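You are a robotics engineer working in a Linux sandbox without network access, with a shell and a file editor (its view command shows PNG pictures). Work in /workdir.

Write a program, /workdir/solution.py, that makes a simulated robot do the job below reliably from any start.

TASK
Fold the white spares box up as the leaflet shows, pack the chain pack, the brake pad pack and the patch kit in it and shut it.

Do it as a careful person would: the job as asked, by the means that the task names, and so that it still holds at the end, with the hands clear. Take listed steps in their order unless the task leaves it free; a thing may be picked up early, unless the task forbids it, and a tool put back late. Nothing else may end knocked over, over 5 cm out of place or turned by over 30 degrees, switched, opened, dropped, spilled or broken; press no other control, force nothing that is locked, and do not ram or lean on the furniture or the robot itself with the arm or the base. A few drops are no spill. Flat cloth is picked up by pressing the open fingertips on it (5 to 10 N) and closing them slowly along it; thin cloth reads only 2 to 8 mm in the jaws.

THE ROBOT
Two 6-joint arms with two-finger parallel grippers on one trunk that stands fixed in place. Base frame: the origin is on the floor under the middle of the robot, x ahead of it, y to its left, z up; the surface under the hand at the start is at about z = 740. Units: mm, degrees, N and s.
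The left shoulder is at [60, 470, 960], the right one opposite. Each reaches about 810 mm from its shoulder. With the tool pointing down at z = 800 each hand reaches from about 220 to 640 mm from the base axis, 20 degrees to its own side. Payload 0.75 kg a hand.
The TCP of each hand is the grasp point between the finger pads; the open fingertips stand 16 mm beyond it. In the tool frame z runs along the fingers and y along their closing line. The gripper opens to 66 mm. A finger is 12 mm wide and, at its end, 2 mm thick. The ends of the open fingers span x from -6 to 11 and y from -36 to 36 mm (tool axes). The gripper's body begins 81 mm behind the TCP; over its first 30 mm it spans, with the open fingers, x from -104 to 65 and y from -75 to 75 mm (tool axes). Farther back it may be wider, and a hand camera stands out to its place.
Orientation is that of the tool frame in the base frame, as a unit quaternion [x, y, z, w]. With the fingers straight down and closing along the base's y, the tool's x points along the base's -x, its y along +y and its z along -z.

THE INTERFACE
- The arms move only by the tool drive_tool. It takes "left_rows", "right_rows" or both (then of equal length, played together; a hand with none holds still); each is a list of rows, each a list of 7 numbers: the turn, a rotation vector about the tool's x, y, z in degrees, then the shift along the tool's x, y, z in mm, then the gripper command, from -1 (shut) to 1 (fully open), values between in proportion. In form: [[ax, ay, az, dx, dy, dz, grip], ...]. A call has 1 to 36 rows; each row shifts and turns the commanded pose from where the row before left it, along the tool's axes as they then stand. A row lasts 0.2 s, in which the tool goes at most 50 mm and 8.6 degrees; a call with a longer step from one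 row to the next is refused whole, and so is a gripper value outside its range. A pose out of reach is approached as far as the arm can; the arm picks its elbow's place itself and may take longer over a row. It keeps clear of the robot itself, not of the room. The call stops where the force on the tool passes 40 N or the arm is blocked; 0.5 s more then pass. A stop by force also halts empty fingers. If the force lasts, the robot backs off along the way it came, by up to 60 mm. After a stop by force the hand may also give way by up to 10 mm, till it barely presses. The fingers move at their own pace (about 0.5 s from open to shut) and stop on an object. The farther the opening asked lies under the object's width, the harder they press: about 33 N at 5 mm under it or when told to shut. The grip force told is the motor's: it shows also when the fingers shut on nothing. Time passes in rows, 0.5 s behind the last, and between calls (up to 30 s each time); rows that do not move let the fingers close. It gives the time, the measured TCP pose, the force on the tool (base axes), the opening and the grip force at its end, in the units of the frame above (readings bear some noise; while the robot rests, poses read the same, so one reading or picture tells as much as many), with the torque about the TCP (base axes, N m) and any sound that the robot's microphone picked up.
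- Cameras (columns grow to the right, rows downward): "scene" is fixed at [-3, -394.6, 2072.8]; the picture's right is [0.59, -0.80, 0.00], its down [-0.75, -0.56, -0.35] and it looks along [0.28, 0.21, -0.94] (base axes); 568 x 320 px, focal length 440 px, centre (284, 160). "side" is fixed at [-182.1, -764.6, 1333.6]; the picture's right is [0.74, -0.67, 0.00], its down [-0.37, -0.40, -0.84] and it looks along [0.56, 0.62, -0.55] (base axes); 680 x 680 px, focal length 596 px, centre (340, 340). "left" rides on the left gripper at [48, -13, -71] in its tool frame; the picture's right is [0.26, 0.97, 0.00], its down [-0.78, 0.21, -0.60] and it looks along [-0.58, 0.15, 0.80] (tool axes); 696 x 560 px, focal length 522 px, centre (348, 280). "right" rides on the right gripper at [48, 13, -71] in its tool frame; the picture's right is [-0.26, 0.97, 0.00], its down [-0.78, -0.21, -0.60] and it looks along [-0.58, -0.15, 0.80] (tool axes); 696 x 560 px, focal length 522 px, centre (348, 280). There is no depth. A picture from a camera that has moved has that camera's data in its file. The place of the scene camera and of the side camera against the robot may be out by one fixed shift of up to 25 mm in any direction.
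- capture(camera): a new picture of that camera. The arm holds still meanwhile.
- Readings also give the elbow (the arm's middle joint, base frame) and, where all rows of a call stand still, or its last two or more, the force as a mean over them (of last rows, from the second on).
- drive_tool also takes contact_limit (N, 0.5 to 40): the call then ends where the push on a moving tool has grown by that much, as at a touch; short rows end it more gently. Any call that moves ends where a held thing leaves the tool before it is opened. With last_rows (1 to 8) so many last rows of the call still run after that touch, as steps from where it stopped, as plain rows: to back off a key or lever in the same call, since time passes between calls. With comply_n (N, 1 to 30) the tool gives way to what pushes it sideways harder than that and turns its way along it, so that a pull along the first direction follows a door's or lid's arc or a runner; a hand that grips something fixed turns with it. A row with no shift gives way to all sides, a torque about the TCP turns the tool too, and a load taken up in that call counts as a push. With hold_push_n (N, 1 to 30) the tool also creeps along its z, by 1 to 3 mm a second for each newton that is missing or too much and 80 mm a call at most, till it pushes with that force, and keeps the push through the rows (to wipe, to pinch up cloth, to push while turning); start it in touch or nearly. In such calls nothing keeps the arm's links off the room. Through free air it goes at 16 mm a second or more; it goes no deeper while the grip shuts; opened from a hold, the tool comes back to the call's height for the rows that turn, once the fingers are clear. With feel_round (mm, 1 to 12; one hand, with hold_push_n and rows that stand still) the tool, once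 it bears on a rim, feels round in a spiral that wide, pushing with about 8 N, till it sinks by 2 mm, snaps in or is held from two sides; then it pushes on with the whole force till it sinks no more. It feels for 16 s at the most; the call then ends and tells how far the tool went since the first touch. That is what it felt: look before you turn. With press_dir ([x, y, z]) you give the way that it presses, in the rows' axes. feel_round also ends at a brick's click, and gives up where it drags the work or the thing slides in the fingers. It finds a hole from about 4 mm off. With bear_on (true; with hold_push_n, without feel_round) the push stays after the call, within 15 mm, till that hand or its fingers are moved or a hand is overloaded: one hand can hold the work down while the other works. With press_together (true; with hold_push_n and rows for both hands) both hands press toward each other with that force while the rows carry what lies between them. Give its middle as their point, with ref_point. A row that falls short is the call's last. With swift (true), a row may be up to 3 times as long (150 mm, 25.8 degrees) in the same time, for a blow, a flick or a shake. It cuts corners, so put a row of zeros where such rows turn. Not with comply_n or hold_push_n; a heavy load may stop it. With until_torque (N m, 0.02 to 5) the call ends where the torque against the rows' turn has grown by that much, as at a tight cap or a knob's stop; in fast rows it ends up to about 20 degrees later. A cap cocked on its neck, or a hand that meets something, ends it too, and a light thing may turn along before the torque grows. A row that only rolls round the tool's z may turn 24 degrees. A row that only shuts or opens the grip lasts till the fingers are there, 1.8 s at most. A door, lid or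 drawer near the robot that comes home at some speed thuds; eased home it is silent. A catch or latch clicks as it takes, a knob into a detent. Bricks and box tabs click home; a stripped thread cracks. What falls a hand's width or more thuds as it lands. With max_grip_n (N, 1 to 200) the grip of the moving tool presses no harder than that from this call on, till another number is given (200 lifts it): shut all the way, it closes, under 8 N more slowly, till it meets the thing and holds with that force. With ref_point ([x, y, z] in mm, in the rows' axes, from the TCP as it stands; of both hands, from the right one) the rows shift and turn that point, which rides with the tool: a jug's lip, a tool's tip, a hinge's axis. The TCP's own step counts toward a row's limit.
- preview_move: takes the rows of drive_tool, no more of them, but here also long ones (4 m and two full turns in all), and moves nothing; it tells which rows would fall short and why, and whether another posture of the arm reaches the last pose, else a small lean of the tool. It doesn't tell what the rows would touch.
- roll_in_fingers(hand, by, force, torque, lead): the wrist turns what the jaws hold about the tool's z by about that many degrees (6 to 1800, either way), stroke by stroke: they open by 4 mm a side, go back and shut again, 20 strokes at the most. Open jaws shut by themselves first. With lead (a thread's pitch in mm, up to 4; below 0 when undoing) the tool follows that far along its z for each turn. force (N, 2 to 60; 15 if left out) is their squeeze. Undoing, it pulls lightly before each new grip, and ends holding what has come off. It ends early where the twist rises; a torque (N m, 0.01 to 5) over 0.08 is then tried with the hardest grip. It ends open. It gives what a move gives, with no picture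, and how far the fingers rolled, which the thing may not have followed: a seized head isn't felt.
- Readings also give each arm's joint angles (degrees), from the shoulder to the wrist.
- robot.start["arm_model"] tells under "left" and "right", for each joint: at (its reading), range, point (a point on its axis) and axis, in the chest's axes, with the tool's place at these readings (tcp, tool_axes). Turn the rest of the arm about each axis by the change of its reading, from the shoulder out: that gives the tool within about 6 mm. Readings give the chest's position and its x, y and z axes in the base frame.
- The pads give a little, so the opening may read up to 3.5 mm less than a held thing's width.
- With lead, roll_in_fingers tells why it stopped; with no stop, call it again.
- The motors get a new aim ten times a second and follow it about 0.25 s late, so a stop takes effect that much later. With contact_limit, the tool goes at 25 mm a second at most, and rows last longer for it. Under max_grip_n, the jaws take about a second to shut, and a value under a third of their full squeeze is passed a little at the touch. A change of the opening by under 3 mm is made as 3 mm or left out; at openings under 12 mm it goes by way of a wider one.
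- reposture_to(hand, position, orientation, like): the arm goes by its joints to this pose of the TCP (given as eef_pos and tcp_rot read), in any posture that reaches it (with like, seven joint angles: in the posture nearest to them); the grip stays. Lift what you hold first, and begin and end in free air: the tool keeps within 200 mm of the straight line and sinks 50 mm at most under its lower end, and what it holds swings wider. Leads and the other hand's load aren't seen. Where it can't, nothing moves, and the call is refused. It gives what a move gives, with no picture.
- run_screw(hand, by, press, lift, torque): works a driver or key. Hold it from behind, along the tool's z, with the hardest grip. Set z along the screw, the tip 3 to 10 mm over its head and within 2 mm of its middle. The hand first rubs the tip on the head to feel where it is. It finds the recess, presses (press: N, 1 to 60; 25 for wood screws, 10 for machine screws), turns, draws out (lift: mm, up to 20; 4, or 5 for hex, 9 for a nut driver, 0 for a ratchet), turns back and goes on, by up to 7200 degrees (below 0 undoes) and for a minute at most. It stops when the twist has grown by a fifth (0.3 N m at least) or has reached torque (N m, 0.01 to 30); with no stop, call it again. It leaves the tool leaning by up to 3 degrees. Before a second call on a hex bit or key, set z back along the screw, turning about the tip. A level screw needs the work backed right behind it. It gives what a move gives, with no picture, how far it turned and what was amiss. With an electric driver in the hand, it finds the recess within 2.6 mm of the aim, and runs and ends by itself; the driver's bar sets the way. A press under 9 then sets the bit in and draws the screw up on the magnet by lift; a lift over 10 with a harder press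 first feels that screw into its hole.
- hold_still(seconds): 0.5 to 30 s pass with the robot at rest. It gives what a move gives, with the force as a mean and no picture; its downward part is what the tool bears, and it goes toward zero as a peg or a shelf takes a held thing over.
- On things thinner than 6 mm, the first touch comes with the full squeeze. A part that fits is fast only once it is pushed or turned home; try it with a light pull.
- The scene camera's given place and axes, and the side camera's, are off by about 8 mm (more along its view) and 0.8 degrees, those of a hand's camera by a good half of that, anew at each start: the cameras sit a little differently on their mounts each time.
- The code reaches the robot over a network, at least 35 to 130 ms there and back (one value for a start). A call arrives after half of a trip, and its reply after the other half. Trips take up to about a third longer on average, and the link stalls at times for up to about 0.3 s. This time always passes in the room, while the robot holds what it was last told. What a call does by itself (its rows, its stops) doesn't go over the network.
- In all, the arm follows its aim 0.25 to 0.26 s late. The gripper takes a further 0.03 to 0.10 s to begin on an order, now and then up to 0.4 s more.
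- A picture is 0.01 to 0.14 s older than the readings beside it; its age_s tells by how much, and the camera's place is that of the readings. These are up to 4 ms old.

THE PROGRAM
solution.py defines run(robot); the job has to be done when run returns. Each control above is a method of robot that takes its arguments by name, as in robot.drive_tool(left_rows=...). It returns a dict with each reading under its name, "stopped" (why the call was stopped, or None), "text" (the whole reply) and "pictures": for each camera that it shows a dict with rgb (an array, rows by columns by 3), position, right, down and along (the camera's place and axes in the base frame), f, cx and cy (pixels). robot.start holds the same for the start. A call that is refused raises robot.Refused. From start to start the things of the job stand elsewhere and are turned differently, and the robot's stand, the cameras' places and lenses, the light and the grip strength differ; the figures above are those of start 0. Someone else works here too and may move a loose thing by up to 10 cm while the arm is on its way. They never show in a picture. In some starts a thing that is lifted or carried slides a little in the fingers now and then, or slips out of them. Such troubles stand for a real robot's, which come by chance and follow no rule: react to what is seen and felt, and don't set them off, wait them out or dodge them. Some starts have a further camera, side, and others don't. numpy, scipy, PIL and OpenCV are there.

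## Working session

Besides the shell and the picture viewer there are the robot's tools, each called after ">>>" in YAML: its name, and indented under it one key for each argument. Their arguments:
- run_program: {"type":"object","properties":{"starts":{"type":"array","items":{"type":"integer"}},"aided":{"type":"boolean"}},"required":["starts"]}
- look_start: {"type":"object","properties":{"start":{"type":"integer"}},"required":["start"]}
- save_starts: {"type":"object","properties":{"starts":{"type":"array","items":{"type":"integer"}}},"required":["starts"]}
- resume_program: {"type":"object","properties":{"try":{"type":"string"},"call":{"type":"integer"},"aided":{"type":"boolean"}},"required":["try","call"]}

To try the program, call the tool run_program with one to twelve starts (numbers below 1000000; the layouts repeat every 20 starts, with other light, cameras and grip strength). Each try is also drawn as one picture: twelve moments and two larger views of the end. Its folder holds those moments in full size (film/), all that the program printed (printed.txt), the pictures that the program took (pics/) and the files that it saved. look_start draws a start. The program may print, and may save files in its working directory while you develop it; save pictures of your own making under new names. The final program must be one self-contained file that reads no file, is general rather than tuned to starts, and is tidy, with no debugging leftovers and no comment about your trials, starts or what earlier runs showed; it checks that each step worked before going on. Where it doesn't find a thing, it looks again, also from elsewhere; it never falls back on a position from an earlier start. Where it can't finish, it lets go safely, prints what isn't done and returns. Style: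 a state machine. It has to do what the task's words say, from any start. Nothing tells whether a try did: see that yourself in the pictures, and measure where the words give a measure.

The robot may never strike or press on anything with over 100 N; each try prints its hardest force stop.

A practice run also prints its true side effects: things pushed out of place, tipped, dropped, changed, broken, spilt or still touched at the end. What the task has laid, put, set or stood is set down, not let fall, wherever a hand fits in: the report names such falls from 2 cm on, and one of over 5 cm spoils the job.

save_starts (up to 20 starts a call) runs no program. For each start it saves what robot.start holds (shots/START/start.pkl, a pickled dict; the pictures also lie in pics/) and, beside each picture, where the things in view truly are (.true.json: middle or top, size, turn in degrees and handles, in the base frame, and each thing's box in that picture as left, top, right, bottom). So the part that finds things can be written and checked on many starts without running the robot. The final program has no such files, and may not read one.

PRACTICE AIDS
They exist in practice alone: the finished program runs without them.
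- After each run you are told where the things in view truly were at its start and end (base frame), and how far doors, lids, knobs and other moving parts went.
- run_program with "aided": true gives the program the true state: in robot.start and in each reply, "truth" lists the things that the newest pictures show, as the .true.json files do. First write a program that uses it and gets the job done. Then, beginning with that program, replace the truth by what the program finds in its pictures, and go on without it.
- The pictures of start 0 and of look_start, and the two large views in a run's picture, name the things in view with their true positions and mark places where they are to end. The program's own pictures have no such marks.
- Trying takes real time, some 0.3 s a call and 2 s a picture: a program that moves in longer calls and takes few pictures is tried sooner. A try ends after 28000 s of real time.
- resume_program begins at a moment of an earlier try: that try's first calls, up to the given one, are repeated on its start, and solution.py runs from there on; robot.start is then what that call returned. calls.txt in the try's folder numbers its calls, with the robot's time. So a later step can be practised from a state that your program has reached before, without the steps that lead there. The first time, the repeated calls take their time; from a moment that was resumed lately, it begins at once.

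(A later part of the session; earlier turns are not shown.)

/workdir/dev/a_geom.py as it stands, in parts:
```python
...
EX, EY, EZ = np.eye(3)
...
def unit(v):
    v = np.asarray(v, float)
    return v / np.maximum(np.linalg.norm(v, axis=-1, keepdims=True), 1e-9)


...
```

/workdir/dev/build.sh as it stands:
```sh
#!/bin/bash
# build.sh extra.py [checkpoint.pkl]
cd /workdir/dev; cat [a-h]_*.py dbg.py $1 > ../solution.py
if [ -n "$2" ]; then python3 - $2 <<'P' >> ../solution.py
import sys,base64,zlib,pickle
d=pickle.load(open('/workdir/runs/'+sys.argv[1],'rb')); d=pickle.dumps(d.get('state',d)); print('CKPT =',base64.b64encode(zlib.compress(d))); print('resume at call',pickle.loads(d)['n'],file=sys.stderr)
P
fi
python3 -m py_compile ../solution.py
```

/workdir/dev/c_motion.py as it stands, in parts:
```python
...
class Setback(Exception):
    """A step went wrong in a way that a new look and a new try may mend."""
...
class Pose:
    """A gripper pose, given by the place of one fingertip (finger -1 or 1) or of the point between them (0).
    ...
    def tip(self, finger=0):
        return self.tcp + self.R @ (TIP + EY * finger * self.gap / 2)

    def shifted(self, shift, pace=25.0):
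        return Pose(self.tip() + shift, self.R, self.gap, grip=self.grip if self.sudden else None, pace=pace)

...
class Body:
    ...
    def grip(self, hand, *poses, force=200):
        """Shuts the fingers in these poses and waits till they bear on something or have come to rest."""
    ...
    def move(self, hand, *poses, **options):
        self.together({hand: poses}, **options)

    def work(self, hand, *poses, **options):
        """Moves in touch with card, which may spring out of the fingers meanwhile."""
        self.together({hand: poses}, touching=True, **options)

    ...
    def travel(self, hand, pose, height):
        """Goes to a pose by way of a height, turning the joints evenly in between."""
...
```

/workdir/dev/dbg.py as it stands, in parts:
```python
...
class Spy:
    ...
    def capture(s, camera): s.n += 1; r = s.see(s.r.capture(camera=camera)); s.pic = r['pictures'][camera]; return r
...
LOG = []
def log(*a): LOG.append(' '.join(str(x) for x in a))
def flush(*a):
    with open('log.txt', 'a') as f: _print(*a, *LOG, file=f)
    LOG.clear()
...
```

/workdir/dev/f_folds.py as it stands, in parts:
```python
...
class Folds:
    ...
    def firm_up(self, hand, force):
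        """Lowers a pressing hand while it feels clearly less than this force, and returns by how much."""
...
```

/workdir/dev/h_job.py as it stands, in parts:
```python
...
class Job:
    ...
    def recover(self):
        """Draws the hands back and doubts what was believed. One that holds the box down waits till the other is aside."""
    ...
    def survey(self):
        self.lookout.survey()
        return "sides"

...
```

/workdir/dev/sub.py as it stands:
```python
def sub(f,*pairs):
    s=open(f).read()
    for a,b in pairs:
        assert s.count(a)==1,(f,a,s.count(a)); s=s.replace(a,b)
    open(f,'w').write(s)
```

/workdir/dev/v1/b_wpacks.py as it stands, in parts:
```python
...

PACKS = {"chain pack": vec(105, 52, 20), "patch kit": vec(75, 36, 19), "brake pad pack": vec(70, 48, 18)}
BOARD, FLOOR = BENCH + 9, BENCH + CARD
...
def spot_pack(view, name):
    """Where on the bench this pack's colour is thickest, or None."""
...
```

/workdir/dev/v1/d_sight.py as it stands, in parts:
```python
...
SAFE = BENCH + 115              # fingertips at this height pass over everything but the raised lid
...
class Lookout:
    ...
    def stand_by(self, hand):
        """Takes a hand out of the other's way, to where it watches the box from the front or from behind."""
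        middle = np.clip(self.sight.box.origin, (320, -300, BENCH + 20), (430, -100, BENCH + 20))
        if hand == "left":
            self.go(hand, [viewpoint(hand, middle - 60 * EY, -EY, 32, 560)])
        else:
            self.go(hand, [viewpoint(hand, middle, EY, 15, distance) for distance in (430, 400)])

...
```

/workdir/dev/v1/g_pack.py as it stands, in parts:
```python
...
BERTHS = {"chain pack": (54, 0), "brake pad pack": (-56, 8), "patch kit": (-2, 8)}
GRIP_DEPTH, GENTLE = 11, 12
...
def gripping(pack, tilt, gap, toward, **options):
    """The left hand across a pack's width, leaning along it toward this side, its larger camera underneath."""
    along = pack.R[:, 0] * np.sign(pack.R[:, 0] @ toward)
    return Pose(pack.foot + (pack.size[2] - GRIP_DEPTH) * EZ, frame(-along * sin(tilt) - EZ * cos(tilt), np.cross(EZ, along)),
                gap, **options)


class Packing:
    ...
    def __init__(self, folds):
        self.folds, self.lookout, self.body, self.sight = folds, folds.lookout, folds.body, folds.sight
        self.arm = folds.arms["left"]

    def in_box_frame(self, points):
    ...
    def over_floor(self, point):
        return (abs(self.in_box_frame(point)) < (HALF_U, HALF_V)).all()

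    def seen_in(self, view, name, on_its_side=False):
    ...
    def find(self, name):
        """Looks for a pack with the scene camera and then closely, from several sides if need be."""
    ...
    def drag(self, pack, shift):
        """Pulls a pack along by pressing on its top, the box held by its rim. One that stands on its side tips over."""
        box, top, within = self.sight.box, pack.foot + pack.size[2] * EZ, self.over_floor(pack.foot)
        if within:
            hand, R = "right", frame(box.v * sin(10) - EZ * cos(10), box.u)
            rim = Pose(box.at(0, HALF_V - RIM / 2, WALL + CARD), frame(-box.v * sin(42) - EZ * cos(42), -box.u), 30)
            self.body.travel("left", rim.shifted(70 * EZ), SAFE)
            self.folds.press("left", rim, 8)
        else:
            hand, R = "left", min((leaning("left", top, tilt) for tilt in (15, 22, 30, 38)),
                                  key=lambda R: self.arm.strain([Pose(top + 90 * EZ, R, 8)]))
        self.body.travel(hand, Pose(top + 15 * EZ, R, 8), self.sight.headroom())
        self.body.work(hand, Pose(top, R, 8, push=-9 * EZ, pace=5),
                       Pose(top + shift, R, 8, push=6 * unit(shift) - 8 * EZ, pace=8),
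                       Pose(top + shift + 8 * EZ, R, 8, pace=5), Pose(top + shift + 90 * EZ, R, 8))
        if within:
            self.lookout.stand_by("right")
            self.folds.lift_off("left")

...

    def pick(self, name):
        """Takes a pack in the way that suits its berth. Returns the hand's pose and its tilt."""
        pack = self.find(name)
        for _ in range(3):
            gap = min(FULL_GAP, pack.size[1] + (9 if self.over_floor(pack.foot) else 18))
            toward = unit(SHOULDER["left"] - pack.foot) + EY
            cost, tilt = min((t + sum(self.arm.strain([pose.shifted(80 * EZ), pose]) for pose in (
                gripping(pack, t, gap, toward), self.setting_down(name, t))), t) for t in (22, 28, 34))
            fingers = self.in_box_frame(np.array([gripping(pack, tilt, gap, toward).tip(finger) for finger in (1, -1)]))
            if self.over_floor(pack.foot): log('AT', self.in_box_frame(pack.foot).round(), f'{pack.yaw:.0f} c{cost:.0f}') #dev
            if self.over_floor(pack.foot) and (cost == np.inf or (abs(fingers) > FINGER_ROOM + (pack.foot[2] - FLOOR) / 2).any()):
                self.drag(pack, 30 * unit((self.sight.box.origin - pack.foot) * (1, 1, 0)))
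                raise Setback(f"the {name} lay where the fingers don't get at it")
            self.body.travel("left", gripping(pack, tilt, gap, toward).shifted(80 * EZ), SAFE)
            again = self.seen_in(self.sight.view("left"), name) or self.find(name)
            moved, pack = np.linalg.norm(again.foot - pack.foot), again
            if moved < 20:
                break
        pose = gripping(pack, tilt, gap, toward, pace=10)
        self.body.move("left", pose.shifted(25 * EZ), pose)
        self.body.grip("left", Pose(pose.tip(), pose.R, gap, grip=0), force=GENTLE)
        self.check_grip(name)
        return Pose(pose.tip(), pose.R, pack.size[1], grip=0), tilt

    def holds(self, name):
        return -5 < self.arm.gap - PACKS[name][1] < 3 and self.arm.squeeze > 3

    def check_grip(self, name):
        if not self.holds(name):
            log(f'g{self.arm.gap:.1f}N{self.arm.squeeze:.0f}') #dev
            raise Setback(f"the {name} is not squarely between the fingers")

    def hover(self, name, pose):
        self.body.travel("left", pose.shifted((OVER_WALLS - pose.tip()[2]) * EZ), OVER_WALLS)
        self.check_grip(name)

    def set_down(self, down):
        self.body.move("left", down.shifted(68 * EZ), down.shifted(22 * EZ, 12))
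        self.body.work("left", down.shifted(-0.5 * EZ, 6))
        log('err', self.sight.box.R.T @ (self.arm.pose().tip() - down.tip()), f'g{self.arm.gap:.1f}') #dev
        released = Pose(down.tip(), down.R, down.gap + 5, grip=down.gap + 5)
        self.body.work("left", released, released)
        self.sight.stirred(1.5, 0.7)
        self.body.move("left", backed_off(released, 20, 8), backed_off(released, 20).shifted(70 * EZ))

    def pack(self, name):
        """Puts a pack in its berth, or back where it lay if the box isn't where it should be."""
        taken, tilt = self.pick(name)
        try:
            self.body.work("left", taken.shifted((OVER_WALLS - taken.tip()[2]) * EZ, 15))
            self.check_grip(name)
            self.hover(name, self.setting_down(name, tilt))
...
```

```bash
cd /workdir/dev && cat sub.py && python3 - <<'EOF'
from sub import sub
sub('g_pack.py',
('''    def pick(self, name):
        """Takes a pack in the way that suits its berth. Returns the hand's pose and its tilt."""
        pack = self.find(name)
        for _ in range(3):
''', '''    def just_above(self, name, pack):
        """Brings the open fingers close over a pack in the way that suits its berth. Returns it, the grip's pose and its tilt."""
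        for _ in range(3):
'''),
('''        pose = gripping(pack, tilt, gap, toward, pace=10)
        self.body.move("left", pose.shifted(25 * EZ), pose)
        self.body.grip("left", Pose(pose.tip(), pose.R, gap, grip=0), force=GENTLE)
''', '''        pose = gripping(pack, tilt, gap, toward, pace=10)
        self.body.move("left", pose.shifted((GRIP_DEPTH + 9) * EZ))
        return pack, pose, tilt

    def has_moved(self, name, pack):
        seen = self.seen_in(self.sight.view("left"), name)
        if seen is None or (abs((seen.foot - pack.foot) @ pack.R)[:2] > (15, 6)).any(): log('MOVED') #dev
        return seen is None or (abs((seen.foot - pack.foot) @ pack.R)[:2] > (15, 6)).any()

    def make_room(self, name, pack):
        """Pulls a pack away from the one that lies next to it."""
        view = self.sight.view("left")
        spots = [spot for spot in (spot_pack(view, other) for other in BERTHS if other != name) if spot is not None]
        if spots:
            away = min((pack.foot - spot for spot in spots), key=np.linalg.norm)
            self.drag(pack, 22 * pack.R[:, 1] * np.sign(pack.R[:, 1] @ away))

    def pick(self, name):
        """Takes a pack, once it is seen and felt to lie between the fingers. Returns the hand's pose and its tilt."""
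        pack, pose, tilt = self.just_above(name, self.find(name))
        if self.has_moved(name, pack):
            pack, pose, tilt = self.just_above(name, pack)
        self.body.work("left", pose)
        if self.has_moved(name, pack):
            pack, pose, tilt = self.just_above(name, pack)
            self.body.work("left", pose)
        log(f'dz{self.arm.pose().tip()[2] - pose.tip()[2]:.1f}') #dev
        if self.arm.pose().tip()[2] > pose.tip()[2] + 0.6 * GRIP_DEPTH:
            self.body.move("left", pose.shifted(80 * EZ))
            self.make_room(name, pack)
            raise Setback(f"there was no room for a finger beside the {name}")
        self.body.grip("left", Pose(pose.tip(), pose.R, pose.gap, grip=0), force=GENTLE)
'''))
EOF
grep -n 'SAFE *=' *.py | head -3; sed -n 92,140p g_pack.py | cut -c1-170
```

```text
def sub(f,*pairs):
    s=open(f).read()
    for a,b in pairs:
        assert s.count(a)==1,(f,a,s.count(a)); s=s.replace(a,b)
    open(f,'w').write(s)
d_sight.py:5:SAFE = BENCH + 115              # fingertips at this height pass over everything but the raised lid
    def just_above(self, name, pack):
        """Brings the open fingers close over a pack in the way that suits its berth. Returns it, the grip's pose and its tilt."""
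        for _ in range(3):
            gap = min(FULL_GAP, pack.size[1] + (9 if self.over_floor(pack.foot) else 18))
            toward = unit(SHOULDER["left"] - pack.foot) + EY
            cost, tilt = min((t + sum(self.arm.strain([pose.shifted(80 * EZ), pose]) for pose in (
                gripping(pack, t, gap, toward), self.setting_down(name, t))), t) for t in (22, 28, 34))
            fingers = self.in_box_frame(np.array([gripping(pack, tilt, gap, toward).tip(finger) for finger in (1, -1)]))
            if self.over_floor(pack.foot): log('AT', self.in_box_frame(pack.foot).round(), f'{pack.yaw:.0f} c{cost:.0f}') #dev
            if self.over_floor(pack.foot) and (cost == np.inf or (abs(fingers) > FINGER_ROOM + (pack.foot[2] - FLOOR) / 2).any()):
                self.drag(pack, 30 * unit((self.sight.box.origin - pack.foot) * (1, 1, 0)))
                raise Setback(f"the {name} lay where the fingers don't get at it")
            self.body.travel("left", gripping(pack, tilt, gap, toward).shifted(80 * EZ), SAFE)
            again = self.seen_in(self.sight.view("left"), name) or self.find(name)
            moved, pack = np.linalg.norm(again.foot - pack.foot), again
            if moved < 20:
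                break
        pose = gripping(pack, tilt, gap, toward, pace=10)
        self.body.move("left", pose.shifted((GRIP_DEPTH + 9) * EZ))
        return pack, pose, tilt

    def has_moved(self, name, pack):
        seen = self.seen_in(self.sight.view("left"), name)
        if seen is None or (abs((seen.foot - pack.foot) @ pack.R)[:2] > (15, 6)).any(): log('MOVED') #dev
        return seen is None or (abs((seen.foot - pack.foot) @ pack.R)[:2] > (15, 6)).any()

    def make_room(self, name, pack):
        """Pulls a pack away from the one that lies next to it."""
        view = self.sight.view("left")
        spots = [spot for spot in (spot_pack(view, other) for other in BERTHS if other != name) if spot is not None]
        if spots:
            away = min((pack.foot - spot for spot in spots), key=np.linalg.norm)
            self.drag(pack, 22 * pack.R[:, 1] * np.sign(pack.R[:, 1] @ away))

    def pick(self, name):
        """Takes a pack, once it is seen and felt to lie between the fingers. Returns the hand's pose and its tilt."""
        pack, pose, tilt = self.just_above(name, self.find(name))
        if self.has_moved(name, pack):
            pack, pose, tilt = self.just_above(name, pack)
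        self.body.work("left", pose)
        if self.has_moved(name, pack):
            pack, pose, tilt = self.just_above(name, pack)
            self.body.work("left", pose)
        log(f'dz{self.arm.pose().tip()[2] - pose.tip()[2]:.1f}') #dev
        if self.arm.pose().tip()[2] > pose.tip()[2] + 0.6 * GRIP_DEPTH:
            self.body.move("left", pose.shifted(80 * EZ))
            self.make_room(name, pack)
            raise Setback(f"there was no room for a finger beside the {name}")
        self.body.grip("left", Pose(pose.tip(), pose.R, pose.gap, grip=0), force=GENTLE)
```

```bash
cd /workdir && cat > dev/t4.py <<'EOF'
def begin(job):
    job.lookout.survey(); job.lookout.stand_by('right'); job.state = 'packs'
    P, B, S = job.packing, job.body, job.sight
    def where(): 
        B.robot.capture(camera='scene'); return ' '.join(f"{n[:2]}{B.robot.things[n]['centre'][:2]}t{B.robot.things[n]['tilt']}" for n in BERTHS)
    def take(name):
        for k in range(4):
            try:
                taken, tilt = P.pick(name); B.work("left", taken.shifted(70 * EZ, 15)); P.check_grip(name); P.set_down(taken)
                flush('took', name, where()); return
            except Setback as e:
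                flush('!!', e, where()); job.recover()
    take('brake pad pack')
    for name, other, left in (('brake pad pack', 'patch kit', 5), ('chain pack', 'brake pad pack', 9)):
        for _ in range(3):
            b, a = P.find(other), P.find(name); d = (b.foot - a.foot) @ a.R; need = abs(d[1]) - (a.size[1] + b.size[1]) / 2 - left
            if abs(need) < 2.5: break
            P.drag(a, np.sign(d[1]) * a.R[:, 1] * need + a.R[:, 0] * d[0] * 0.5)
        LOG.clear(); flush(f'gap {need + left:.0f}', where())
        take(name)
    return True
EOF
dev/build.sh t4.py
```

```text
(no output)
```

>>> run_program:
  starts: [236,225,239]
  aided: true

```text
start 236: the program ran to its end; ended at 216 s after 122 calls; force stops 0; side effects: none; picture: runs/127_start236/film.png
truly, at the start (base frame, mm): white spares box middle [375.0, -236.0, 741.0], turned -178.0 degrees; chain pack middle [466.0, 63.0, 759.0], turned -94.0 degrees; white spares box inside top [375.0, -237.0, 743.0], turned -178.0 degrees; brake pad pack middle [379.0, 71.0, 758.0], turned -97.0 degrees; patch kit middle [294.0, 79.0, 758.0], turned -101.0 degrees; spares board middle [379.0, 71.0, 744.0], turned -95.0 degrees; white spares box front wall middle [371.0, -127.0, 741.0], turned to -0.0 degrees (shut 90.0, open 0.0); white spares box right side middle [252.0, -240.0, 741.0], turned to 0.0 degrees (shut 90.0, open 0.0); white spares box wall top middle [370.0, -98.0, 741.0], turned to -0.0 degrees (shut 90.0, open 0.0); white spares box inner wall middle [368.0, -68.0, 741.0], turned to -0.0 degrees (shut 90.0, open 0.0); white spares box right front ear middle [248.0, -133.0, 741.0], turned to -0.0 degrees (shut 90.0, open 0.0); white spares box back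 wall middle [379.0, -344.0, 741.0], turned to -0.0 degrees (shut 90.0, open 0.0); white spares box left side middle [498.0, -231.0, 741.0], turned to 0.0 degrees (shut 90.0, open 0.0); white spares box left front ear middle [494.0, -123.0, 741.0], turned to -0.0 degrees (shut 90.0, open 0.0); white spares box right back ear middle [256.0, -348.0, 741.0], turned to 0.0 degrees (shut 90.0, open 0.0); white spares box left back ear middle [502.0, -338.0, 741.0], turned to 0.0 degrees (shut 90.0, open 0.0)
truly, at the end (base frame, mm): white spares box middle [375.0, -236.0, 741.0], turned -178.0 degrees; chain pack middle [417.0, 77.0, 759.0], turned -61.0 degrees; white spares box inside top [375.0, -237.0, 743.0], turned -178.0 degrees; brake pad pack middle [346.0, 69.0, 758.0], turned -96.0 degrees; patch kit middle [293.0, 79.0, 758.0], turned -100.0 degrees; spares board middle [379.0, 71.0, 744.0], turned -95.0 degrees; white spares box inner wall middle [368.0, -68.0, 741.0], turned to -0.0 degrees (shut 90.0, open 0.0); white spares box wall top middle [370.0, -98.0, 741.0], turned to -0.0 degrees (shut 90.0, open 0.0); white spares box front wall middle [371.0, -127.0, 741.0], turned to -0.0 degrees (shut 90.0, open 0.0); white spares box left front ear middle [494.0, -123.0, 741.0], turned to -0.0 degrees (shut 90.0, open 0.0); white spares box lid middle [383.0, -447.0, 741.0], turned to 0.0 degrees (shut 90.0, open 0.0); white spares box right lid wing middle [271.0, -454.0, 741.0], turned to 0.0 degrees (shut 90.0, open 0.0); white spares box right front ear middle [248.0, -133.0, 741.0], turned to -0.0 degrees (shut 90.0, open 0.0); white spares box back wall middle [379.0, -344.0, 741.0], turned to -0.0 degrees (shut 90.0, open 0.0); white spares box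 lid flap middle [387.0, -545.0, 741.0], turned to 0.0 degrees (shut 90.0, open 0.0); white spares box right back ear middle [256.0, -348.0, 741.0], turned to 0.0 degrees (shut 90.0, open 0.0)
truly, parts that move: white spares box front wall turns from 90 (shut) to 0 (open) degrees: -0 at the start, -0 to -0 on the way, -0 at the end; white spares box right side turns from 90 (shut) to 0 (open) degrees: 0 at the start, 0 to 0 on the way, 0 at the end; white spares box wall top turns from 90 (shut) to 0 (open) degrees: -0 at the start, -0 to -0 on the way, -0 at the end; white spares box inner wall turns from 90 (shut) to 0 (open) degrees: -0 at the start, -0 to -0 on the way, -0 at the end; white spares box right front ear turns from 90 (shut) to 0 (open) degrees: -0 at the start, -0 to -0 on the way, -0 at the end; white spares box back wall turns from 90 (shut) to 0 (open) degrees: -0 at the start, -0 to -0 on the way, -0 at the end; white spares box left side turns from 90 (shut) to 0 (open) degrees: 0 at the start, 0 to 0 on the way, 0 at the end; white spares box left front ear turns from 90 (shut) to 0 (open) degrees: -0 at the start, -0 to -0 on the way, -0 at the end

start 225: the program ran to its end; ended at 238 s after 130 calls; force stops 0; side effects: none; picture: runs/127_start225/film.png
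truly, at the start (base frame, mm): white spares box middle [453.0, -96.0, 741.0], turned -169.0 degrees; chain pack middle [480.0, 256.0, 759.0], turned -94.0 degrees; white spares box inside top [453.0, -98.0, 743.0], turned -169.0 degrees; brake pad pack middle [393.0, 264.0, 758.0], turned -97.0 degrees; patch kit middle [308.0, 272.0, 758.0], turned -101.0 degrees; white spares box right side middle [332.0, -119.0, 741.0], turned to 0.0 degrees (shut 90.0, open 0.0); white spares box right front ear middle [312.0, -14.0, 741.0], turned to -0.0 degrees (shut 90.0, open 0.0); spares board middle [393.0, 264.0, 744.0], turned -95.0 degrees; white spares box front wall middle [432.0, 10.0, 741.0], turned to -0.0 degrees (shut 90.0, open 0.0); white spares box right back ear middle [352.0, -225.0, 741.0], turned to 0.0 degrees (shut 90.0, open 0.0); white spares box wall top middle [427.0, 39.0, 741.0], turned to -0.0 degrees (shut 90.0, open 0.0); white spares box inner wall middle [421.0, 68.0, 741.0], turned to -0.0 degrees (shut 90.0, open 0.0); white spares box back wall middle [473.0, -203.0, 741.0], turned to -0.0 degrees (shut 90.0, open 0.0); white spares box left side middle [574.0, -73.0, 741.0], turned to 0.0 degrees (shut 90.0, open 0.0); white spares box left front ear middle [553.0, 32.0, 741.0], turned to -0.0 degrees (shut 90.0, open 0.0); white spares box right lid wing middle [382.0, -328.0, 741.0], turned to 0.0 degrees (shut 90.0, open 0.0)
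truly, at the end (base frame, mm): white spares box middle [453.0, -96.0, 741.0], turned -169.0 degrees; chain pack middle [454.0, 265.0, 759.0], turned -78.0 degrees; white spares box inside top [453.0, -98.0, 743.0], turned -169.0 degrees; brake pad pack middle [387.0, 265.0, 758.0], turned -97.0 degrees; patch kit middle [308.0, 272.0, 758.0], turned -101.0 degrees; spares board middle [392.0, 264.0, 744.0], turned -95.0 degrees; white spares box inner wall middle [421.0, 68.0, 741.0], turned to -0.0 degrees (shut 90.0, open 0.0); white spares box wall top middle [427.0, 39.0, 741.0], turned to -0.0 degrees (shut 90.0, open 0.0); white spares box right lid wing middle [382.0, -328.0, 741.0], turned to 0.0 degrees (shut 90.0, open 0.0); white spares box left front ear middle [553.0, 32.0, 741.0], turned to -0.0 degrees (shut 90.0, open 0.0); white spares box front wall middle [432.0, 10.0, 741.0], turned to -0.0 degrees (shut 90.0, open 0.0); white spares box right back ear middle [352.0, -225.0, 741.0], turned to 0.0 degrees (shut 90.0, open 0.0); white spares box lid middle [492.0, -304.0, 741.0], turned to 0.0 degrees (shut 90.0, open 0.0); white spares box back wall middle [473.0, -203.0, 741.0], turned to -0.0 degrees (shut 90.0, open 0.0); white spares box lid flap middle [510.0, -401.0, 741.0], turned to 0.0 degrees (shut 90.0, open 0.0); white spares box right front ear middle [312.0, -14.0, 741.0], turned to -0.0 degrees (shut 90.0, open 0.0)
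truly, parts that move: white spares box right side turns from 90 (shut) to 0 (open) degrees: 0 at the start, 0 to 0 on the way, 0 at the end; white spares box right front ear turns from 90 (shut) to 0 (open) degrees: -0 at the start, -0 to -0 on the way, -0 at the end; white spares box front wall turns from 90 (shut) to 0 (open) degrees: -0 at the start, -0 to -0 on the way, -0 at the end; white spares box right back ear turns from 90 (shut) to 0 (open) degrees: 0 at the start, 0 to 0 on the way, 0 at the end; white spares box wall top turns from 90 (shut) to 0 (open) degrees: -0 at the start, -0 to -0 on the way, -0 at the end; white spares box inner wall turns from 90 (shut) to 0 (open) degrees: -0 at the start, -0 to -0 on the way, -0 at the end; white spares box back wall turns from 90 (shut) to 0 (open) degrees: -0 at the start, -0 to -0 on the way, -0 at the end; white spares box left side turns from 90 (shut) to 0 (open) degrees: 0 at the start, 0 to 0 on the way, 0 at the end

start 239: the program ran to its end; ended at 212 s after 122 calls; force stops 0; side effects: none; picture: runs/127_start239/film.png
truly, at the start (base frame, mm): white spares box middle [366.0, -224.0, 741.0], turned -180.0 degrees; chain pack middle [461.0, 97.0, 759.0], turned -106.0 degrees; white spares box inside top [366.0, -225.0, 743.0], turned -180.0 degrees; brake pad pack middle [377.0, 123.0, 758.0], turned -110.0 degrees; patch kit middle [296.0, 149.0, 758.0], turned -113.0 degrees; white spares box front wall middle [366.0, -115.0, 741.0], turned to -0.0 degrees (shut 90.0, open 0.0); white spares box wall top middle [366.0, -85.0, 741.0], turned to -0.0 degrees (shut 90.0, open 0.0); white spares box inner wall middle [365.0, -56.0, 741.0], turned to -0.0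 degrees (shut 90.0, open 0.0); white spares box left front ear middle [489.0, -116.0, 741.0], turned to -0.0 degrees (shut 90.0, open 0.0); white spares box left side middle [489.0, -223.0, 741.0], turned to 0.0 degrees (shut 90.0, open 0.0); white spares box right front ear middle [243.0, -116.0, 741.0], turned to -0.0 degrees (shut 90.0, open 0.0); white spares box right side middle [243.0, -224.0, 741.0], turned to 0.0 degrees (shut 90.0, open 0.0); white spares box back wall middle [366.0, -332.0, 741.0], turned to -0.0 degrees (shut 90.0, open 0.0); spares board middle [377.0, 123.0, 744.0], turned -108.0 degrees; white spares box left back ear middle [489.0, -331.0, 741.0], turned to 0.0 degrees (shut 90.0, open 0.0); white spares box right back ear middle [243.0, -331.0, 741.0], turned to 0.0 degrees (shut 90.0, open 0.0)
truly, at the end (base frame, mm): white spares box middle [366.0, -224.0, 741.0], turned -180.0 degrees; chain pack middle [423.0, 120.0, 759.0], turned -84.0 degrees; white spares box inside top [366.0, -225.0, 743.0], turned -180.0 degrees; brake pad pack middle [357.0, 132.0, 758.0], turned -110.0 degrees; patch kit middle [296.0, 149.0, 758.0], turned -113.0 degrees; spares board middle [377.0, 123.0, 744.0], turned -108.0 degrees; white spares box inner wall middle [365.0, -56.0, 741.0], turned to -0.0 degrees (shut 90.0, open 0.0); white spares box wall top middle [366.0, -85.0, 741.0], turned to -0.0 degrees (shut 90.0, open 0.0); white spares box front wall middle [366.0, -115.0, 741.0], turned to -0.0 degrees (shut 90.0, open 0.0); white spares box left front ear middle [489.0, -116.0, 741.0], turned to -0.0 degrees (shut 90.0, open 0.0); white spares box lid middle [366.0, -435.0, 741.0], turned to 0.0 degrees (shut 90.0, open 0.0);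 white spares box right lid wing middle [254.0, -438.0, 741.0], turned to 0.0 degrees (shut 90.0, open 0.0); white spares box lid flap middle [367.0, -533.0, 741.0], turned to 0.0 degrees (shut 90.0, open 0.0); white spares box back wall middle [366.0, -332.0, 741.0], turned to -0.0 degrees (shut 90.0, open 0.0); white spares box right back ear middle [243.0, -331.0, 741.0], turned to 0.0 degrees (shut 90.0, open 0.0); white spares box left lid wing middle [479.0, -438.0, 741.0], turned to 0.0 degrees (shut 90.0, open 0.0)
truly, parts that move: white spares box front wall turns from 90 (shut) to 0 (open) degrees: -0 at the start, -0 to -0 on the way, -0 at the end; white spares box wall top turns from 90 (shut) to 0 (open) degrees: -0 at the start, -0 to -0 on the way, -0 at the end; white spares box inner wall turns from 90 (shut) to 0 (open) degrees: -0 at the start, -0 to -0 on the way, -0 at the end; white spares box left front ear turns from 90 (shut) to 0 (open) degrees: -0 at the start, -0 to -0 on the way, -0 at the end; white spares box left side turns from 90 (shut) to 0 (open) degrees: 0 at the start, 0 to 0 on the way, 0 at the end; white spares box right front ear turns from 90 (shut) to 0 (open) degrees: -0 at the start, -0 to -0 on the way, -0 at the end; white spares box right side turns from 90 (shut) to 0 (open) degrees: 0 at the start, 0 to 0 on the way, 0 at the end; white spares box back wall turns from 90 (shut) to 0 (open) degrees: -0 at the start, -0 to -0 on the way, -0 at the end
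```

```bash
cd /workdir && for s in 236 225 239; do echo == $s; grep -E '^(took|!!|gap)' runs/127_start$s/log.txt | sed -E 's/(br|ch|pa)[lr]([0-9.]+) \[[^]]*\] -?[0-9]+/\2/g; s/\.0//g' | cut -c1-260; done
```

```text
== 236
took brake pad pack ch[466, 63]t0 br[378, 70]t0 pa[294, 79]t0 1.31 1.34 1.24 1.12 dz0.9 err [-0.9 -0.2 -1.1] g46.6
gap 25 ch[466, 63]t0 br[347, 70]t0 pa[294, 79]t0
took brake pad pack ch[466, 63]t0 br[348, 70]t0 pa[293, 79]t0 1.27 1.31 1.27 1.21 dz4.7 err [ 0.2  1.2 -1.8] g46.6
gap 19 ch[418, 77]t0 br[347, 69]t0 pa[293, 79]t0
took chain pack ch[417, 77]t0 br[346, 69]t0 pa[293, 79]t0 1.22 1.15 11 0.92 dz0.2 err [-1.5  0.6 -0.8] g51.4
== 225
took brake pad pack ch[480, 256]t0 br[393, 264]t0 pa[308, 272]t0 1.28 1.24 1.17 13 dz-1.7 err [-0.3 -0.1 -1.3] g46.8
gap 39 ch[480, 256]t0 br[390, 264]t0 pa[308, 272]t0
took brake pad pack ch[480, 256]t0 br[387, 265]t0 pa[308, 272]t0 1.28 1.30 1.14 13 dz-0.2 err [-3.4  1.3 -0.4] g46.8
gap 17 ch[455, 265]t0 br[387, 265]t0 pa[308, 272]t0
took chain pack ch[454, 265]t0 br[387, 265]t0 pa[308, 272]t0 1.27 1.26 0.96 0.88 dz0.6 err [-1.2  0.7 -1.5] g51.5
== 239
took brake pad pack ch[461, 97]t0 br[376, 126]t0 pa[296, 149]t0 1.18 1.29 0.94 0.80 dz-0.3 err [ 0.5  1.1 -0.3] g46.9
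gap 31 ch[461, 97]t0 br[358, 131]t0 pa[296, 149]t0
took brake pad pack ch[461, 97]t0 br[357, 132]t0 pa[296, 149]t0 1.27 1.32 1.12 0.93 dz-0.4 err [-0.5  0.6 -0.6] g46.9
gap 17 ch[424, 119]t0 br[357, 132]t0 pa[296, 149]t0
took chain pack ch[423, 120]t0 br[357, 132]t0 pa[296, 149]t0 16 13 0.84 0.87 dz1.9 err [-0.4  0.8  0.4] g51.6
```

```bash
cd /workdir && grep -n 'def firm_up' -A42 dev/f_folds.py | grep -v '#dev$' | cut -c1-170; grep -n 'def shove' -A26 dev/f_folds.py | grep -v '#dev$' | cut -c1-170
```

```text
218:    def firm_up(self, hand, force):
219-        """Lowers a pressing hand while it feels clearly less than this force, and returns by how much."""
220-        arm, sunk = self.arms[hand], 0.0
222-        while arm.force[2] < force - 3 and sunk < 7:
223-            lower, step = copy.copy(arm.aim), min(2.0, (force - arm.force[2]) / 3)
224-            lower.tcp = lower.tcp - step * EZ
225-            self.body.work(hand, lower)
226-            sunk += step
228-        return sunk
229-
230-    def lift_off(self, hand):
231-        aim = self.arms[hand].aim
232-        self.lookout.pressing.discard(hand)
233-        self.body.move(hand, aim.shifted(8 * EZ, 6), aim.shifted(70 * EZ), Pose(aim.tip() + 130 * EZ, aim.R, FULL_GAP))
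234-
235-    def fold_ear(self, name, goal):
236-        """Takes an ear by its top edge and turns it well past the right angle, since it springs back."""
237-        side = PANELS[name][0]
238-        s, t = (1 if "far" in name else -1), (1 if "front" in name else -1)
239-
240-        def plan(box, flip):
241-            def hold(wall, angle, **options):
242-                return pinch(box.but({side: wall, name: angle}), name, (s * 137, t * (EAR_V + 33)), (-s, 0), flip, **options)
243-            wall = 89
244-            return [hold((box[side] + wall) / 2, box[name], gap=30)] + [
245-                hold(wall, angle, grip=0, pace=20) for angle in np.r_[np.linspace(box[name], goal, 9), 125, 105, 90]]
246-        way = self.approach("right", plan, [(0, flip) for flip in (1, -1)])
247-        beside, *held = plan(self.sight.box, *way)
248-        self.sight.stirred(6, 2)
249-        self.sight.loosen(side, 2)
250-        self.sight.loosen(name, 8)
251-        self.take("right", beside, held[0])
252-        self.sight.expect(name, 15, 22)
253-        self.body.work("right", *held[1:-3])
254-        self.sight.expect(name, 80, 16)
255-        self.body.dwell(9)
257-        self.body.work("right", *held[-3:-1])
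258-        self.let_go("right", held[-1])
259-
260-    def pin(self, spot, panel, gap, leans, force=16):
145:    def shove(self, panel, target):
146-        """Drags the middle of a flat panel to a place by pressing on it."""
147-        def plan(box, tilt, spin):
148-            start = middle_of(box, panel)
149-            R, shift = leaning("right", start, tilt, spin), np.r_[target[:2] - start[:2], 0]
150-            return [Pose(start, R, 0), Pose(start, R, 0, push=-12 * EZ),
151-                    Pose(start + shift, R, 0, push=6 * unit(shift) - 12 * EZ, pace=12), Pose(start + shift, R, 0, push=-3 * EZ)]
152-        poses = plan(self.sight.box, *self.approach("right", plan, [(tilt + abs(spin) / 10, tilt, spin) for tilt in (0, 15, 28)
153-                                                                     for spin in (0, 90, -90)]))
154-        self.body.move("right", poses[0].shifted(10 * EZ))
155-        shift = poses[-1].tip() - poses[0].tip()
156-        for name, step in zip("xy", shift):
157-            self.sight.expect(name, self.sight.box[name] + 0.8 * step, 4 + 0.3 * np.linalg.norm(shift))
158-        self.sight.stirred(0, 2 + 0.08 * np.linalg.norm(shift))
159-        self.body.work("right", poses[0].shifted(0, 5), *poses[1:])
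160-        self.lift_off("right")
161-
162-    def take(self, hand, pose, shut):
163-        """Slides the open fingers onto a panel and shuts them."""
164-        self.body.move(hand, backed_off(pose, 45), backed_off(pose, 0, 12))
165-        self.body.grip(hand, Pose(shut.tip(), shut.R, 14, pace=6), Pose(shut.tip(), shut.R, 14, grip=0))
166-        self.arms[hand].aim = shut
167-        if not 0.8 < self.arms[hand].gap < 7:
168-            raise Setback("the card is not between the fingers")
169-
170-    def let_go(self, hand, pose, gap=20):
171-        self.body.work(hand, pose, Pose(pose.tip(), pose.R, gap, grip=gap))
```

```bash
cd /workdir && grep -n 'def press(' -A12 dev/f_folds.py | cut -c1-170; cd dev && python3 - <<'EOF'
from sub import sub
sub('g_pack.py',
('''        self.body.work(hand, Pose(top, R, 8, push=-9 * EZ, pace=5),
                       Pose(top + shift, R, 8, push=6 * unit(shift) - 8 * EZ, pace=8),
                       Pose(top + shift + 8 * EZ, R, 8, pace=5), Pose(top + shift + 90 * EZ, R, 8))
''', '''        self.body.work(hand, Pose(top, R, 8, push=-9 * EZ, pace=5))
        log('F', self.body.arms[hand].force) #dev
        end = top + shift - self.folds.firm_up(hand, 9) * EZ
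        self.body.work(hand, Pose(end, R, 8, push=6 * unit(shift) - 8 * EZ, pace=8))
        log('F', self.body.arms[hand].force, 'short', end - self.body.arms[hand].pose().tip()) #dev
        self.body.work(hand, Pose(top + shift + 8 * EZ, R, 8, pace=5), Pose(top + shift + 90 * EZ, R, 8))
'''))
EOF
cd ..; sed -i "s/        LOG.clear(); flush(f'gap/        flush(f'gap/" dev/t4.py; sed -i "s/    take('brake pad pack')\$//" dev/t4.py; dev/build.sh t4.py
```

```text
211:    def press(self, hand, pose, force):
212-        self.body.move(hand, pose.shifted(70 * EZ), pose.shifted(12 * EZ))
213-        self.sight.stirred(3, 1)
214-        self.body.work(hand, pose.shifted(0, 5), Pose(pose.tip(), pose.R, pose.gap, push=-force * EZ))
215-        self.lookout.pressing.add(hand)
216-        self.firm_up(hand, 0.85 * force)
217-
218-    def firm_up(self, hand, force):
219-        """Lowers a pressing hand while it feels clearly less than this force, and returns by how much."""
220-        arm, sunk = self.arms[hand], 0.0
221-        before = arm.force[2] #dev
222-        while arm.force[2] < force - 3 and sunk < 7:
223-            lower, step = copy.copy(arm.aim), min(2.0, (force - arm.force[2]) / 3)
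```

>>> run_program:
  starts: [225,239]
  aided: true

```text
start 225: the program ran to its end; ended at 231 s after 127 calls; force stops 0; side effects: none; picture: runs/128_start225/film.png
truly, at the start (base frame, mm): white spares box middle [453.0, -96.0, 741.0], turned -169.0 degrees; chain pack middle [480.0, 256.0, 759.0], turned -94.0 degrees; white spares box inside top [453.0, -98.0, 743.0], turned -169.0 degrees; brake pad pack middle [393.0, 264.0, 758.0], turned -97.0 degrees; patch kit middle [308.0, 272.0, 758.0], turned -101.0 degrees; white spares box right side middle [332.0, -119.0, 741.0], turned to 0.0 degrees (shut 90.0, open 0.0); white spares box right front ear middle [312.0, -14.0, 741.0], turned to -0.0 degrees (shut 90.0, open 0.0); spares board middle [393.0, 264.0, 744.0], turned -95.0 degrees; white spares box front wall middle [432.0, 10.0, 741.0], turned to -0.0 degrees (shut 90.0, open 0.0); white spares box right back ear middle [352.0, -225.0, 741.0], turned to 0.0 degrees (shut 90.0, open 0.0); white spares box wall top middle [427.0, 39.0, 741.0], turned to -0.0 degrees (shut 90.0, open 0.0); white spares box inner wall middle [421.0, 68.0, 741.0], turned to -0.0 degrees (shut 90.0, open 0.0); white spares box back wall middle [473.0, -203.0, 741.0], turned to -0.0 degrees (shut 90.0, open 0.0); white spares box left side middle [574.0, -73.0, 741.0], turned to 0.0 degrees (shut 90.0, open 0.0); white spares box left front ear middle [553.0, 32.0, 741.0], turned to -0.0 degrees (shut 90.0, open 0.0); white spares box right lid wing middle [382.0, -328.0, 741.0], turned to 0.0 degrees (shut 90.0, open 0.0)
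truly, at the end (base frame, mm): white spares box middle [453.0, -96.0, 741.0], turned -169.0 degrees; chain pack middle [447.0, 268.0, 759.0], turned -70.0 degrees; white spares box inside top [453.0, -98.0, 743.0], turned -169.0 degrees; brake pad pack middle [375.0, 264.0, 758.0], turned -97.0 degrees; patch kit middle [308.0, 272.0, 758.0], turned -101.0 degrees; spares board middle [393.0, 264.0, 744.0], turned -95.0 degrees; white spares box inner wall middle [421.0, 68.0, 741.0], turned to -0.0 degrees (shut 90.0, open 0.0); white spares box wall top middle [427.0, 39.0, 741.0], turned to -0.0 degrees (shut 90.0, open 0.0); white spares box right lid wing middle [382.0, -328.0, 741.0], turned to 0.0 degrees (shut 90.0, open 0.0); white spares box front wall middle [432.0, 10.0, 741.0], turned to -0.0 degrees (shut 90.0, open 0.0); white spares box left front ear middle [553.0, 32.0, 741.0], turned to -0.0 degrees (shut 90.0, open 0.0); white spares box right back ear middle [352.0, -225.0, 741.0], turned to 0.0 degrees (shut 90.0, open 0.0); white spares box lid middle [492.0, -304.0, 741.0], turned to 0.0 degrees (shut 90.0, open 0.0); white spares box back wall middle [473.0, -203.0, 741.0], turned to -0.0 degrees (shut 90.0, open 0.0); white spares box lid flap middle [510.0, -401.0, 741.0], turned to 0.0 degrees (shut 90.0, open 0.0); white spares box right front ear middle [312.0, -14.0, 741.0], turned to -0.0 degrees (shut 90.0, open 0.0)
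truly, parts that move: white spares box right side turns from 90 (shut) to 0 (open) degrees: 0 at the start, 0 to 0 on the way, 0 at the end; white spares box right front ear turns from 90 (shut) to 0 (open) degrees: -0 at the start, -0 to -0 on the way, -0 at the end; white spares box front wall turns from 90 (shut) to 0 (open) degrees: -0 at the start, -0 to -0 on the way, -0 at the end; white spares box right back ear turns from 90 (shut) to 0 (open) degrees: 0 at the start, 0 to 0 on the way, 0 at the end; white spares box wall top turns from 90 (shut) to 0 (open) degrees: -0 at the start, -0 to -0 on the way, -0 at the end; white spares box inner wall turns from 90 (shut) to 0 (open) degrees: -0 at the start, -0 to -0 on the way, -0 at the end; white spares box back wall turns from 90 (shut) to 0 (open) degrees: -0 at the start, -0 to -0 on the way, -0 at the end; white spares box left side turns from 90 (shut) to 0 (open) degrees: 0 at the start, 0 to 0 on the way, 0 at the end

start 239: the program ran to its end; ended at 193 s after 117 calls; force stops 0; side effects: none; picture: runs/128_start239/film.png
truly, at the start (base frame, mm): white spares box middle [366.0, -224.0, 741.0], turned -180.0 degrees; chain pack middle [461.0, 97.0, 759.0], turned -106.0 degrees; white spares box inside top [366.0, -225.0, 743.0], turned -180.0 degrees; brake pad pack middle [377.0, 123.0, 758.0], turned -110.0 degrees; patch kit middle [296.0, 149.0, 758.0], turned -113.0 degrees; white spares box front wall middle [366.0, -115.0, 741.0], turned to -0.0 degrees (shut 90.0, open 0.0); white spares box wall top middle [366.0, -85.0, 741.0], turned to -0.0 degrees (shut 90.0, open 0.0); white spares box inner wall middle [365.0, -56.0, 741.0], turned to -0.0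 degrees (shut 90.0, open 0.0); white spares box left front ear middle [489.0, -116.0, 741.0], turned to -0.0 degrees (shut 90.0, open 0.0); white spares box left side middle [489.0, -223.0, 741.0], turned to 0.0 degrees (shut 90.0, open 0.0); white spares box right front ear middle [243.0, -116.0, 741.0], turned to -0.0 degrees (shut 90.0, open 0.0); white spares box right side middle [243.0, -224.0, 741.0], turned to 0.0 degrees (shut 90.0, open 0.0); white spares box back wall middle [366.0, -332.0, 741.0], turned to -0.0 degrees (shut 90.0, open 0.0); spares board middle [377.0, 123.0, 744.0], turned -108.0 degrees; white spares box left back ear middle [489.0, -331.0, 741.0], turned to 0.0 degrees (shut 90.0, open 0.0); white spares box right back ear middle [243.0, -331.0, 741.0], turned to 0.0 degrees (shut 90.0, open 0.0)
truly, at the end (base frame, mm): white spares box middle [366.0, -224.0, 741.0], turned -180.0 degrees; chain pack middle [402.0, 123.0, 759.0], turned -75.0 degrees; white spares box inside top [366.0, -225.0, 743.0], turned -180.0 degrees; brake pad pack middle [333.0, 126.0, 758.0], turned -108.0 degrees; patch kit middle [280.0, 164.0, 758.0], turned -129.0 degrees; spares board middle [377.0, 123.0, 744.0], turned -108.0 degrees; white spares box inner wall middle [365.0, -56.0, 741.0], turned to -0.0 degrees (shut 90.0, open 0.0); white spares box wall top middle [366.0, -85.0, 741.0], turned to -0.0 degrees (shut 90.0, open 0.0); white spares box front wall middle [366.0, -115.0, 741.0], turned to -0.0 degrees (shut 90.0, open 0.0); white spares box lid middle [366.0, -435.0, 741.0], turned to 0.0 degrees (shut 90.0, open 0.0); white spares box left front ear middle [489.0, -116.0, 741.0], turned to -0.0 degrees (shut 90.0, open 0.0);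 white spares box right lid wing middle [254.0, -438.0, 741.0], turned to 0.0 degrees (shut 90.0, open 0.0); white spares box back wall middle [366.0, -332.0, 741.0], turned to -0.0 degrees (shut 90.0, open 0.0); white spares box lid flap middle [367.0, -533.0, 741.0], turned to 0.0 degrees (shut 90.0, open 0.0); white spares box right front ear middle [243.0, -116.0, 741.0], turned to -0.0 degrees (shut 90.0, open 0.0); white spares box right back ear middle [243.0, -331.0, 741.0], turned to 0.0 degrees (shut 90.0, open 0.0)
truly, parts that move: white spares box front wall turns from 90 (shut) to 0 (open) degrees: -0 at the start, -0 to -0 on the way, -0 at the end; white spares box wall top turns from 90 (shut) to 0 (open) degrees: -0 at the start, -0 to -0 on the way, -0 at the end; white spares box inner wall turns from 90 (shut) to 0 (open) degrees: -0 at the start, -0 to -0 on the way, -0 at the end; white spares box left front ear turns from 90 (shut) to 0 (open) degrees: -0 at the start, -0 to -0 on the way, -0 at the end; white spares box left side turns from 90 (shut) to 0 (open) degrees: 0 at the start, 0 to 0 on the way, 0 at the end; white spares box right front ear turns from 90 (shut) to 0 (open) degrees: -0 at the start, -0 to -0 on the way, -0 at the end; white spares box right side turns from 90 (shut) to 0 (open) degrees: 0 at the start, 0 to 0 on the way, 0 at the end; white spares box back wall turns from 90 (shut) to 0 (open) degrees: -0 at the start, -0 to -0 on the way, -0 at the end
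```

```bash
cd /workdir && for s in 225 239; do echo == $s; grep -E '^(took|!!|gap)' runs/128_start$s/log.txt | sed -E 's/(br|ch|pa)[lr]([0-9.]+) \[[^]]*\] -?[0-9]+//g; s/\.0\b//g; s/ +/ /g' | cut -c1-420; done
```

```text
== 225
gap 31 ch[480, 256]t0 br[376, 265]t0 pa[308, 272]t0 F [-5.7 2.8 19.9] f20 F [ 3.4 -0.7 0. ] short [12.3 -3.2 5.8] F [-5.2 3.9 24.2] f24 F [-0.2 0.5 9.4] short [ 9.4 -3.2 2.1] F [-6.4 3.1 24.7] f25 F [ 5.1 -1.4 7.5] short [ 5.1 -3.9 0.1]
took brake pad pack ch[480, 256]t0 br[375, 264]t0 pa[308, 272]t0 dz-1.7 err [-1.2 -1.4 -0.5] g46.8
gap 23 ch[448, 267]t0 br[376, 264]t0 pa[308, 272]t0 F [-6.4 2.2 22.4] f22 F [ 4.9 -1.9 -2.8] short [17.7 -2.4 12.7] F [-9.2 4. 21.2] f21 F [ 8.2 -1.9 7.2] short [ 1.8 -0.5 -1.2] F [-9.4 2.3 20.6] f21 F [ 8.4 -3.6 7.5] short [ 1.1 1.6 -1.6]
took chain pack ch[447, 268]t0 br[375, 264]t0 pa[308, 272]t0 dz0.7 err [-0.9 -0.2 -1.2] g51.5
== 239
gap 7 ch[461, 97]t0 br[329, 129]t0 pa[285, 151]t0 F [-1.8 3.8 17.6] f18 F [ 6.7 -3.8 7.9] short [ 1. -2.2 -2.7] F [-5.2 7.4 25.9] f26 F [-14.6 5.5 23.2] short [ 9.4 3.9 -2.2] 
took brake pad pack ch[461, 97]t0 br[334, 126]t0 pa[280, 164]t0 MOVED dz-0.3 err [-0.1 0.2 -0.7] g46.9
gap 20 ch[404, 124]t0 br[334, 126]t0 pa[280, 164]t0 F [-4.8 4.5 22.6] f23 F [ 6.9 -2.6 8.7] short [ 0.7 1.6 -2.8] F [-3.5 4.8 19.9] f20 F [ 7.4 -4.3 8.6] short [ 0.3 -1.9 -3. ] F [-4.4 6. 20.1] f20 F [ 5.9 -4.6 7.4] short [ 1.2 -1. -3.3]
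took chain pack ch[402, 123]t0 br[333, 126]t0 pa[280, 164]t0 dz1.1 err [-1.2 0.2 -0.5] g51.6
```

```bash
cd /workdir/dev && python3 - <<'EOF'
from sub import sub
sub('g_pack.py',
('''        self.body.work(hand, Pose(top, R, 8, push=-9 * EZ, pace=5))
        log('F', self.body.arms[hand].force) #dev
        end = top + shift - self.folds.firm_up(hand, 9) * EZ
        self.body.work(hand, Pose(end, R, 8, push=6 * unit(shift) - 8 * EZ, pace=8))
        log('F', self.body.arms[hand].force, 'short', end - self.body.arms[hand].pose().tip()) #dev
        self.body.work(hand, Pose(top + shift + 8 * EZ, R, 8, pace=5), Pose(top + shift + 90 * EZ, R, 8))
''', '''        self.body.work(hand, Pose(top, R, 8, push=-9 * EZ, pace=5),
                       Pose(top + shift, R, 8, push=6 * unit(shift) - 8 * EZ, pace=8),
                       Pose(top + shift + 8 * EZ, R, 8, pace=5), Pose(top + shift + 90 * EZ, R, 8))
'''),
('''        self.arm = folds.arms["left"]
''', '''        self.arm, self.cramped = folds.arms["left"], set()
'''),
('(9 if self.over_floor(pack.foot) else 18))', '(9 if self.over_floor(pack.foot) or name in self.cramped else 18))'),
('''            self.make_room(name, pack)
            raise''', '''            if name in self.cramped:
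                self.make_room(name, pack)
            self.cramped.add(name)
            raise'''))
EOF
cat > t4.py <<'EOF'
def begin(job):
    job.lookout.survey(); job.lookout.stand_by('right'); job.state = 'packs'
    P, B, S = job.packing, job.body, job.sight
    def where(): 
        B.robot.capture(camera='scene'); return ' '.join(f"{n[:2]}{B.robot.things[n]['centre'][:2]}t{B.robot.things[n]['tilt']}" for n in BERTHS)
    def take(name):
        for k in range(6):
            try:
                taken, tilt = P.pick(name); B.work("left", taken.shifted(70 * EZ, 15)); P.check_grip(name); P.set_down(taken)
                flush('took', name, where()); return
            except Setback as e:
                flush('!!', e, where()); job.recover()
    for name, other, left in (('brake pad pack', 'patch kit', 7), ('brake pad pack', 'patch kit', 1)):
        P.cramped.clear()
        for _ in range(3):
            b, a = P.find(other), P.find(name); d = (b.foot - a.foot) @ a.R; need = abs(d[1]) - (a.size[1] + b.size[1]) / 2 - left
            if need < 1.5: break
            way = np.sign(d[1]) * a.R[:, 1]; R = gripping(a, 22, 0, EY).R; tip = a.foot + 9 * EZ - way * (a.size[1] / 2 + 6)
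            B.travel('left', Pose(tip - 8 * way + 40 * EZ, R, 0), SAFE)
            B.work('left', Pose(tip - 8 * way, R, 0, pace=8), Pose(tip + way * need, R, 0, pace=4), Pose(tip + way * (need - 8), R, 0, pace=8), Pose(tip + way * (need - 8) + 60 * EZ, R, 0))
        LOG.clear(); flush(f'gap {need + left:.0f}', where())
        take(name)
    return True
EOF
cd ..; dev/build.sh t4.py
```

```text
(no output)
```

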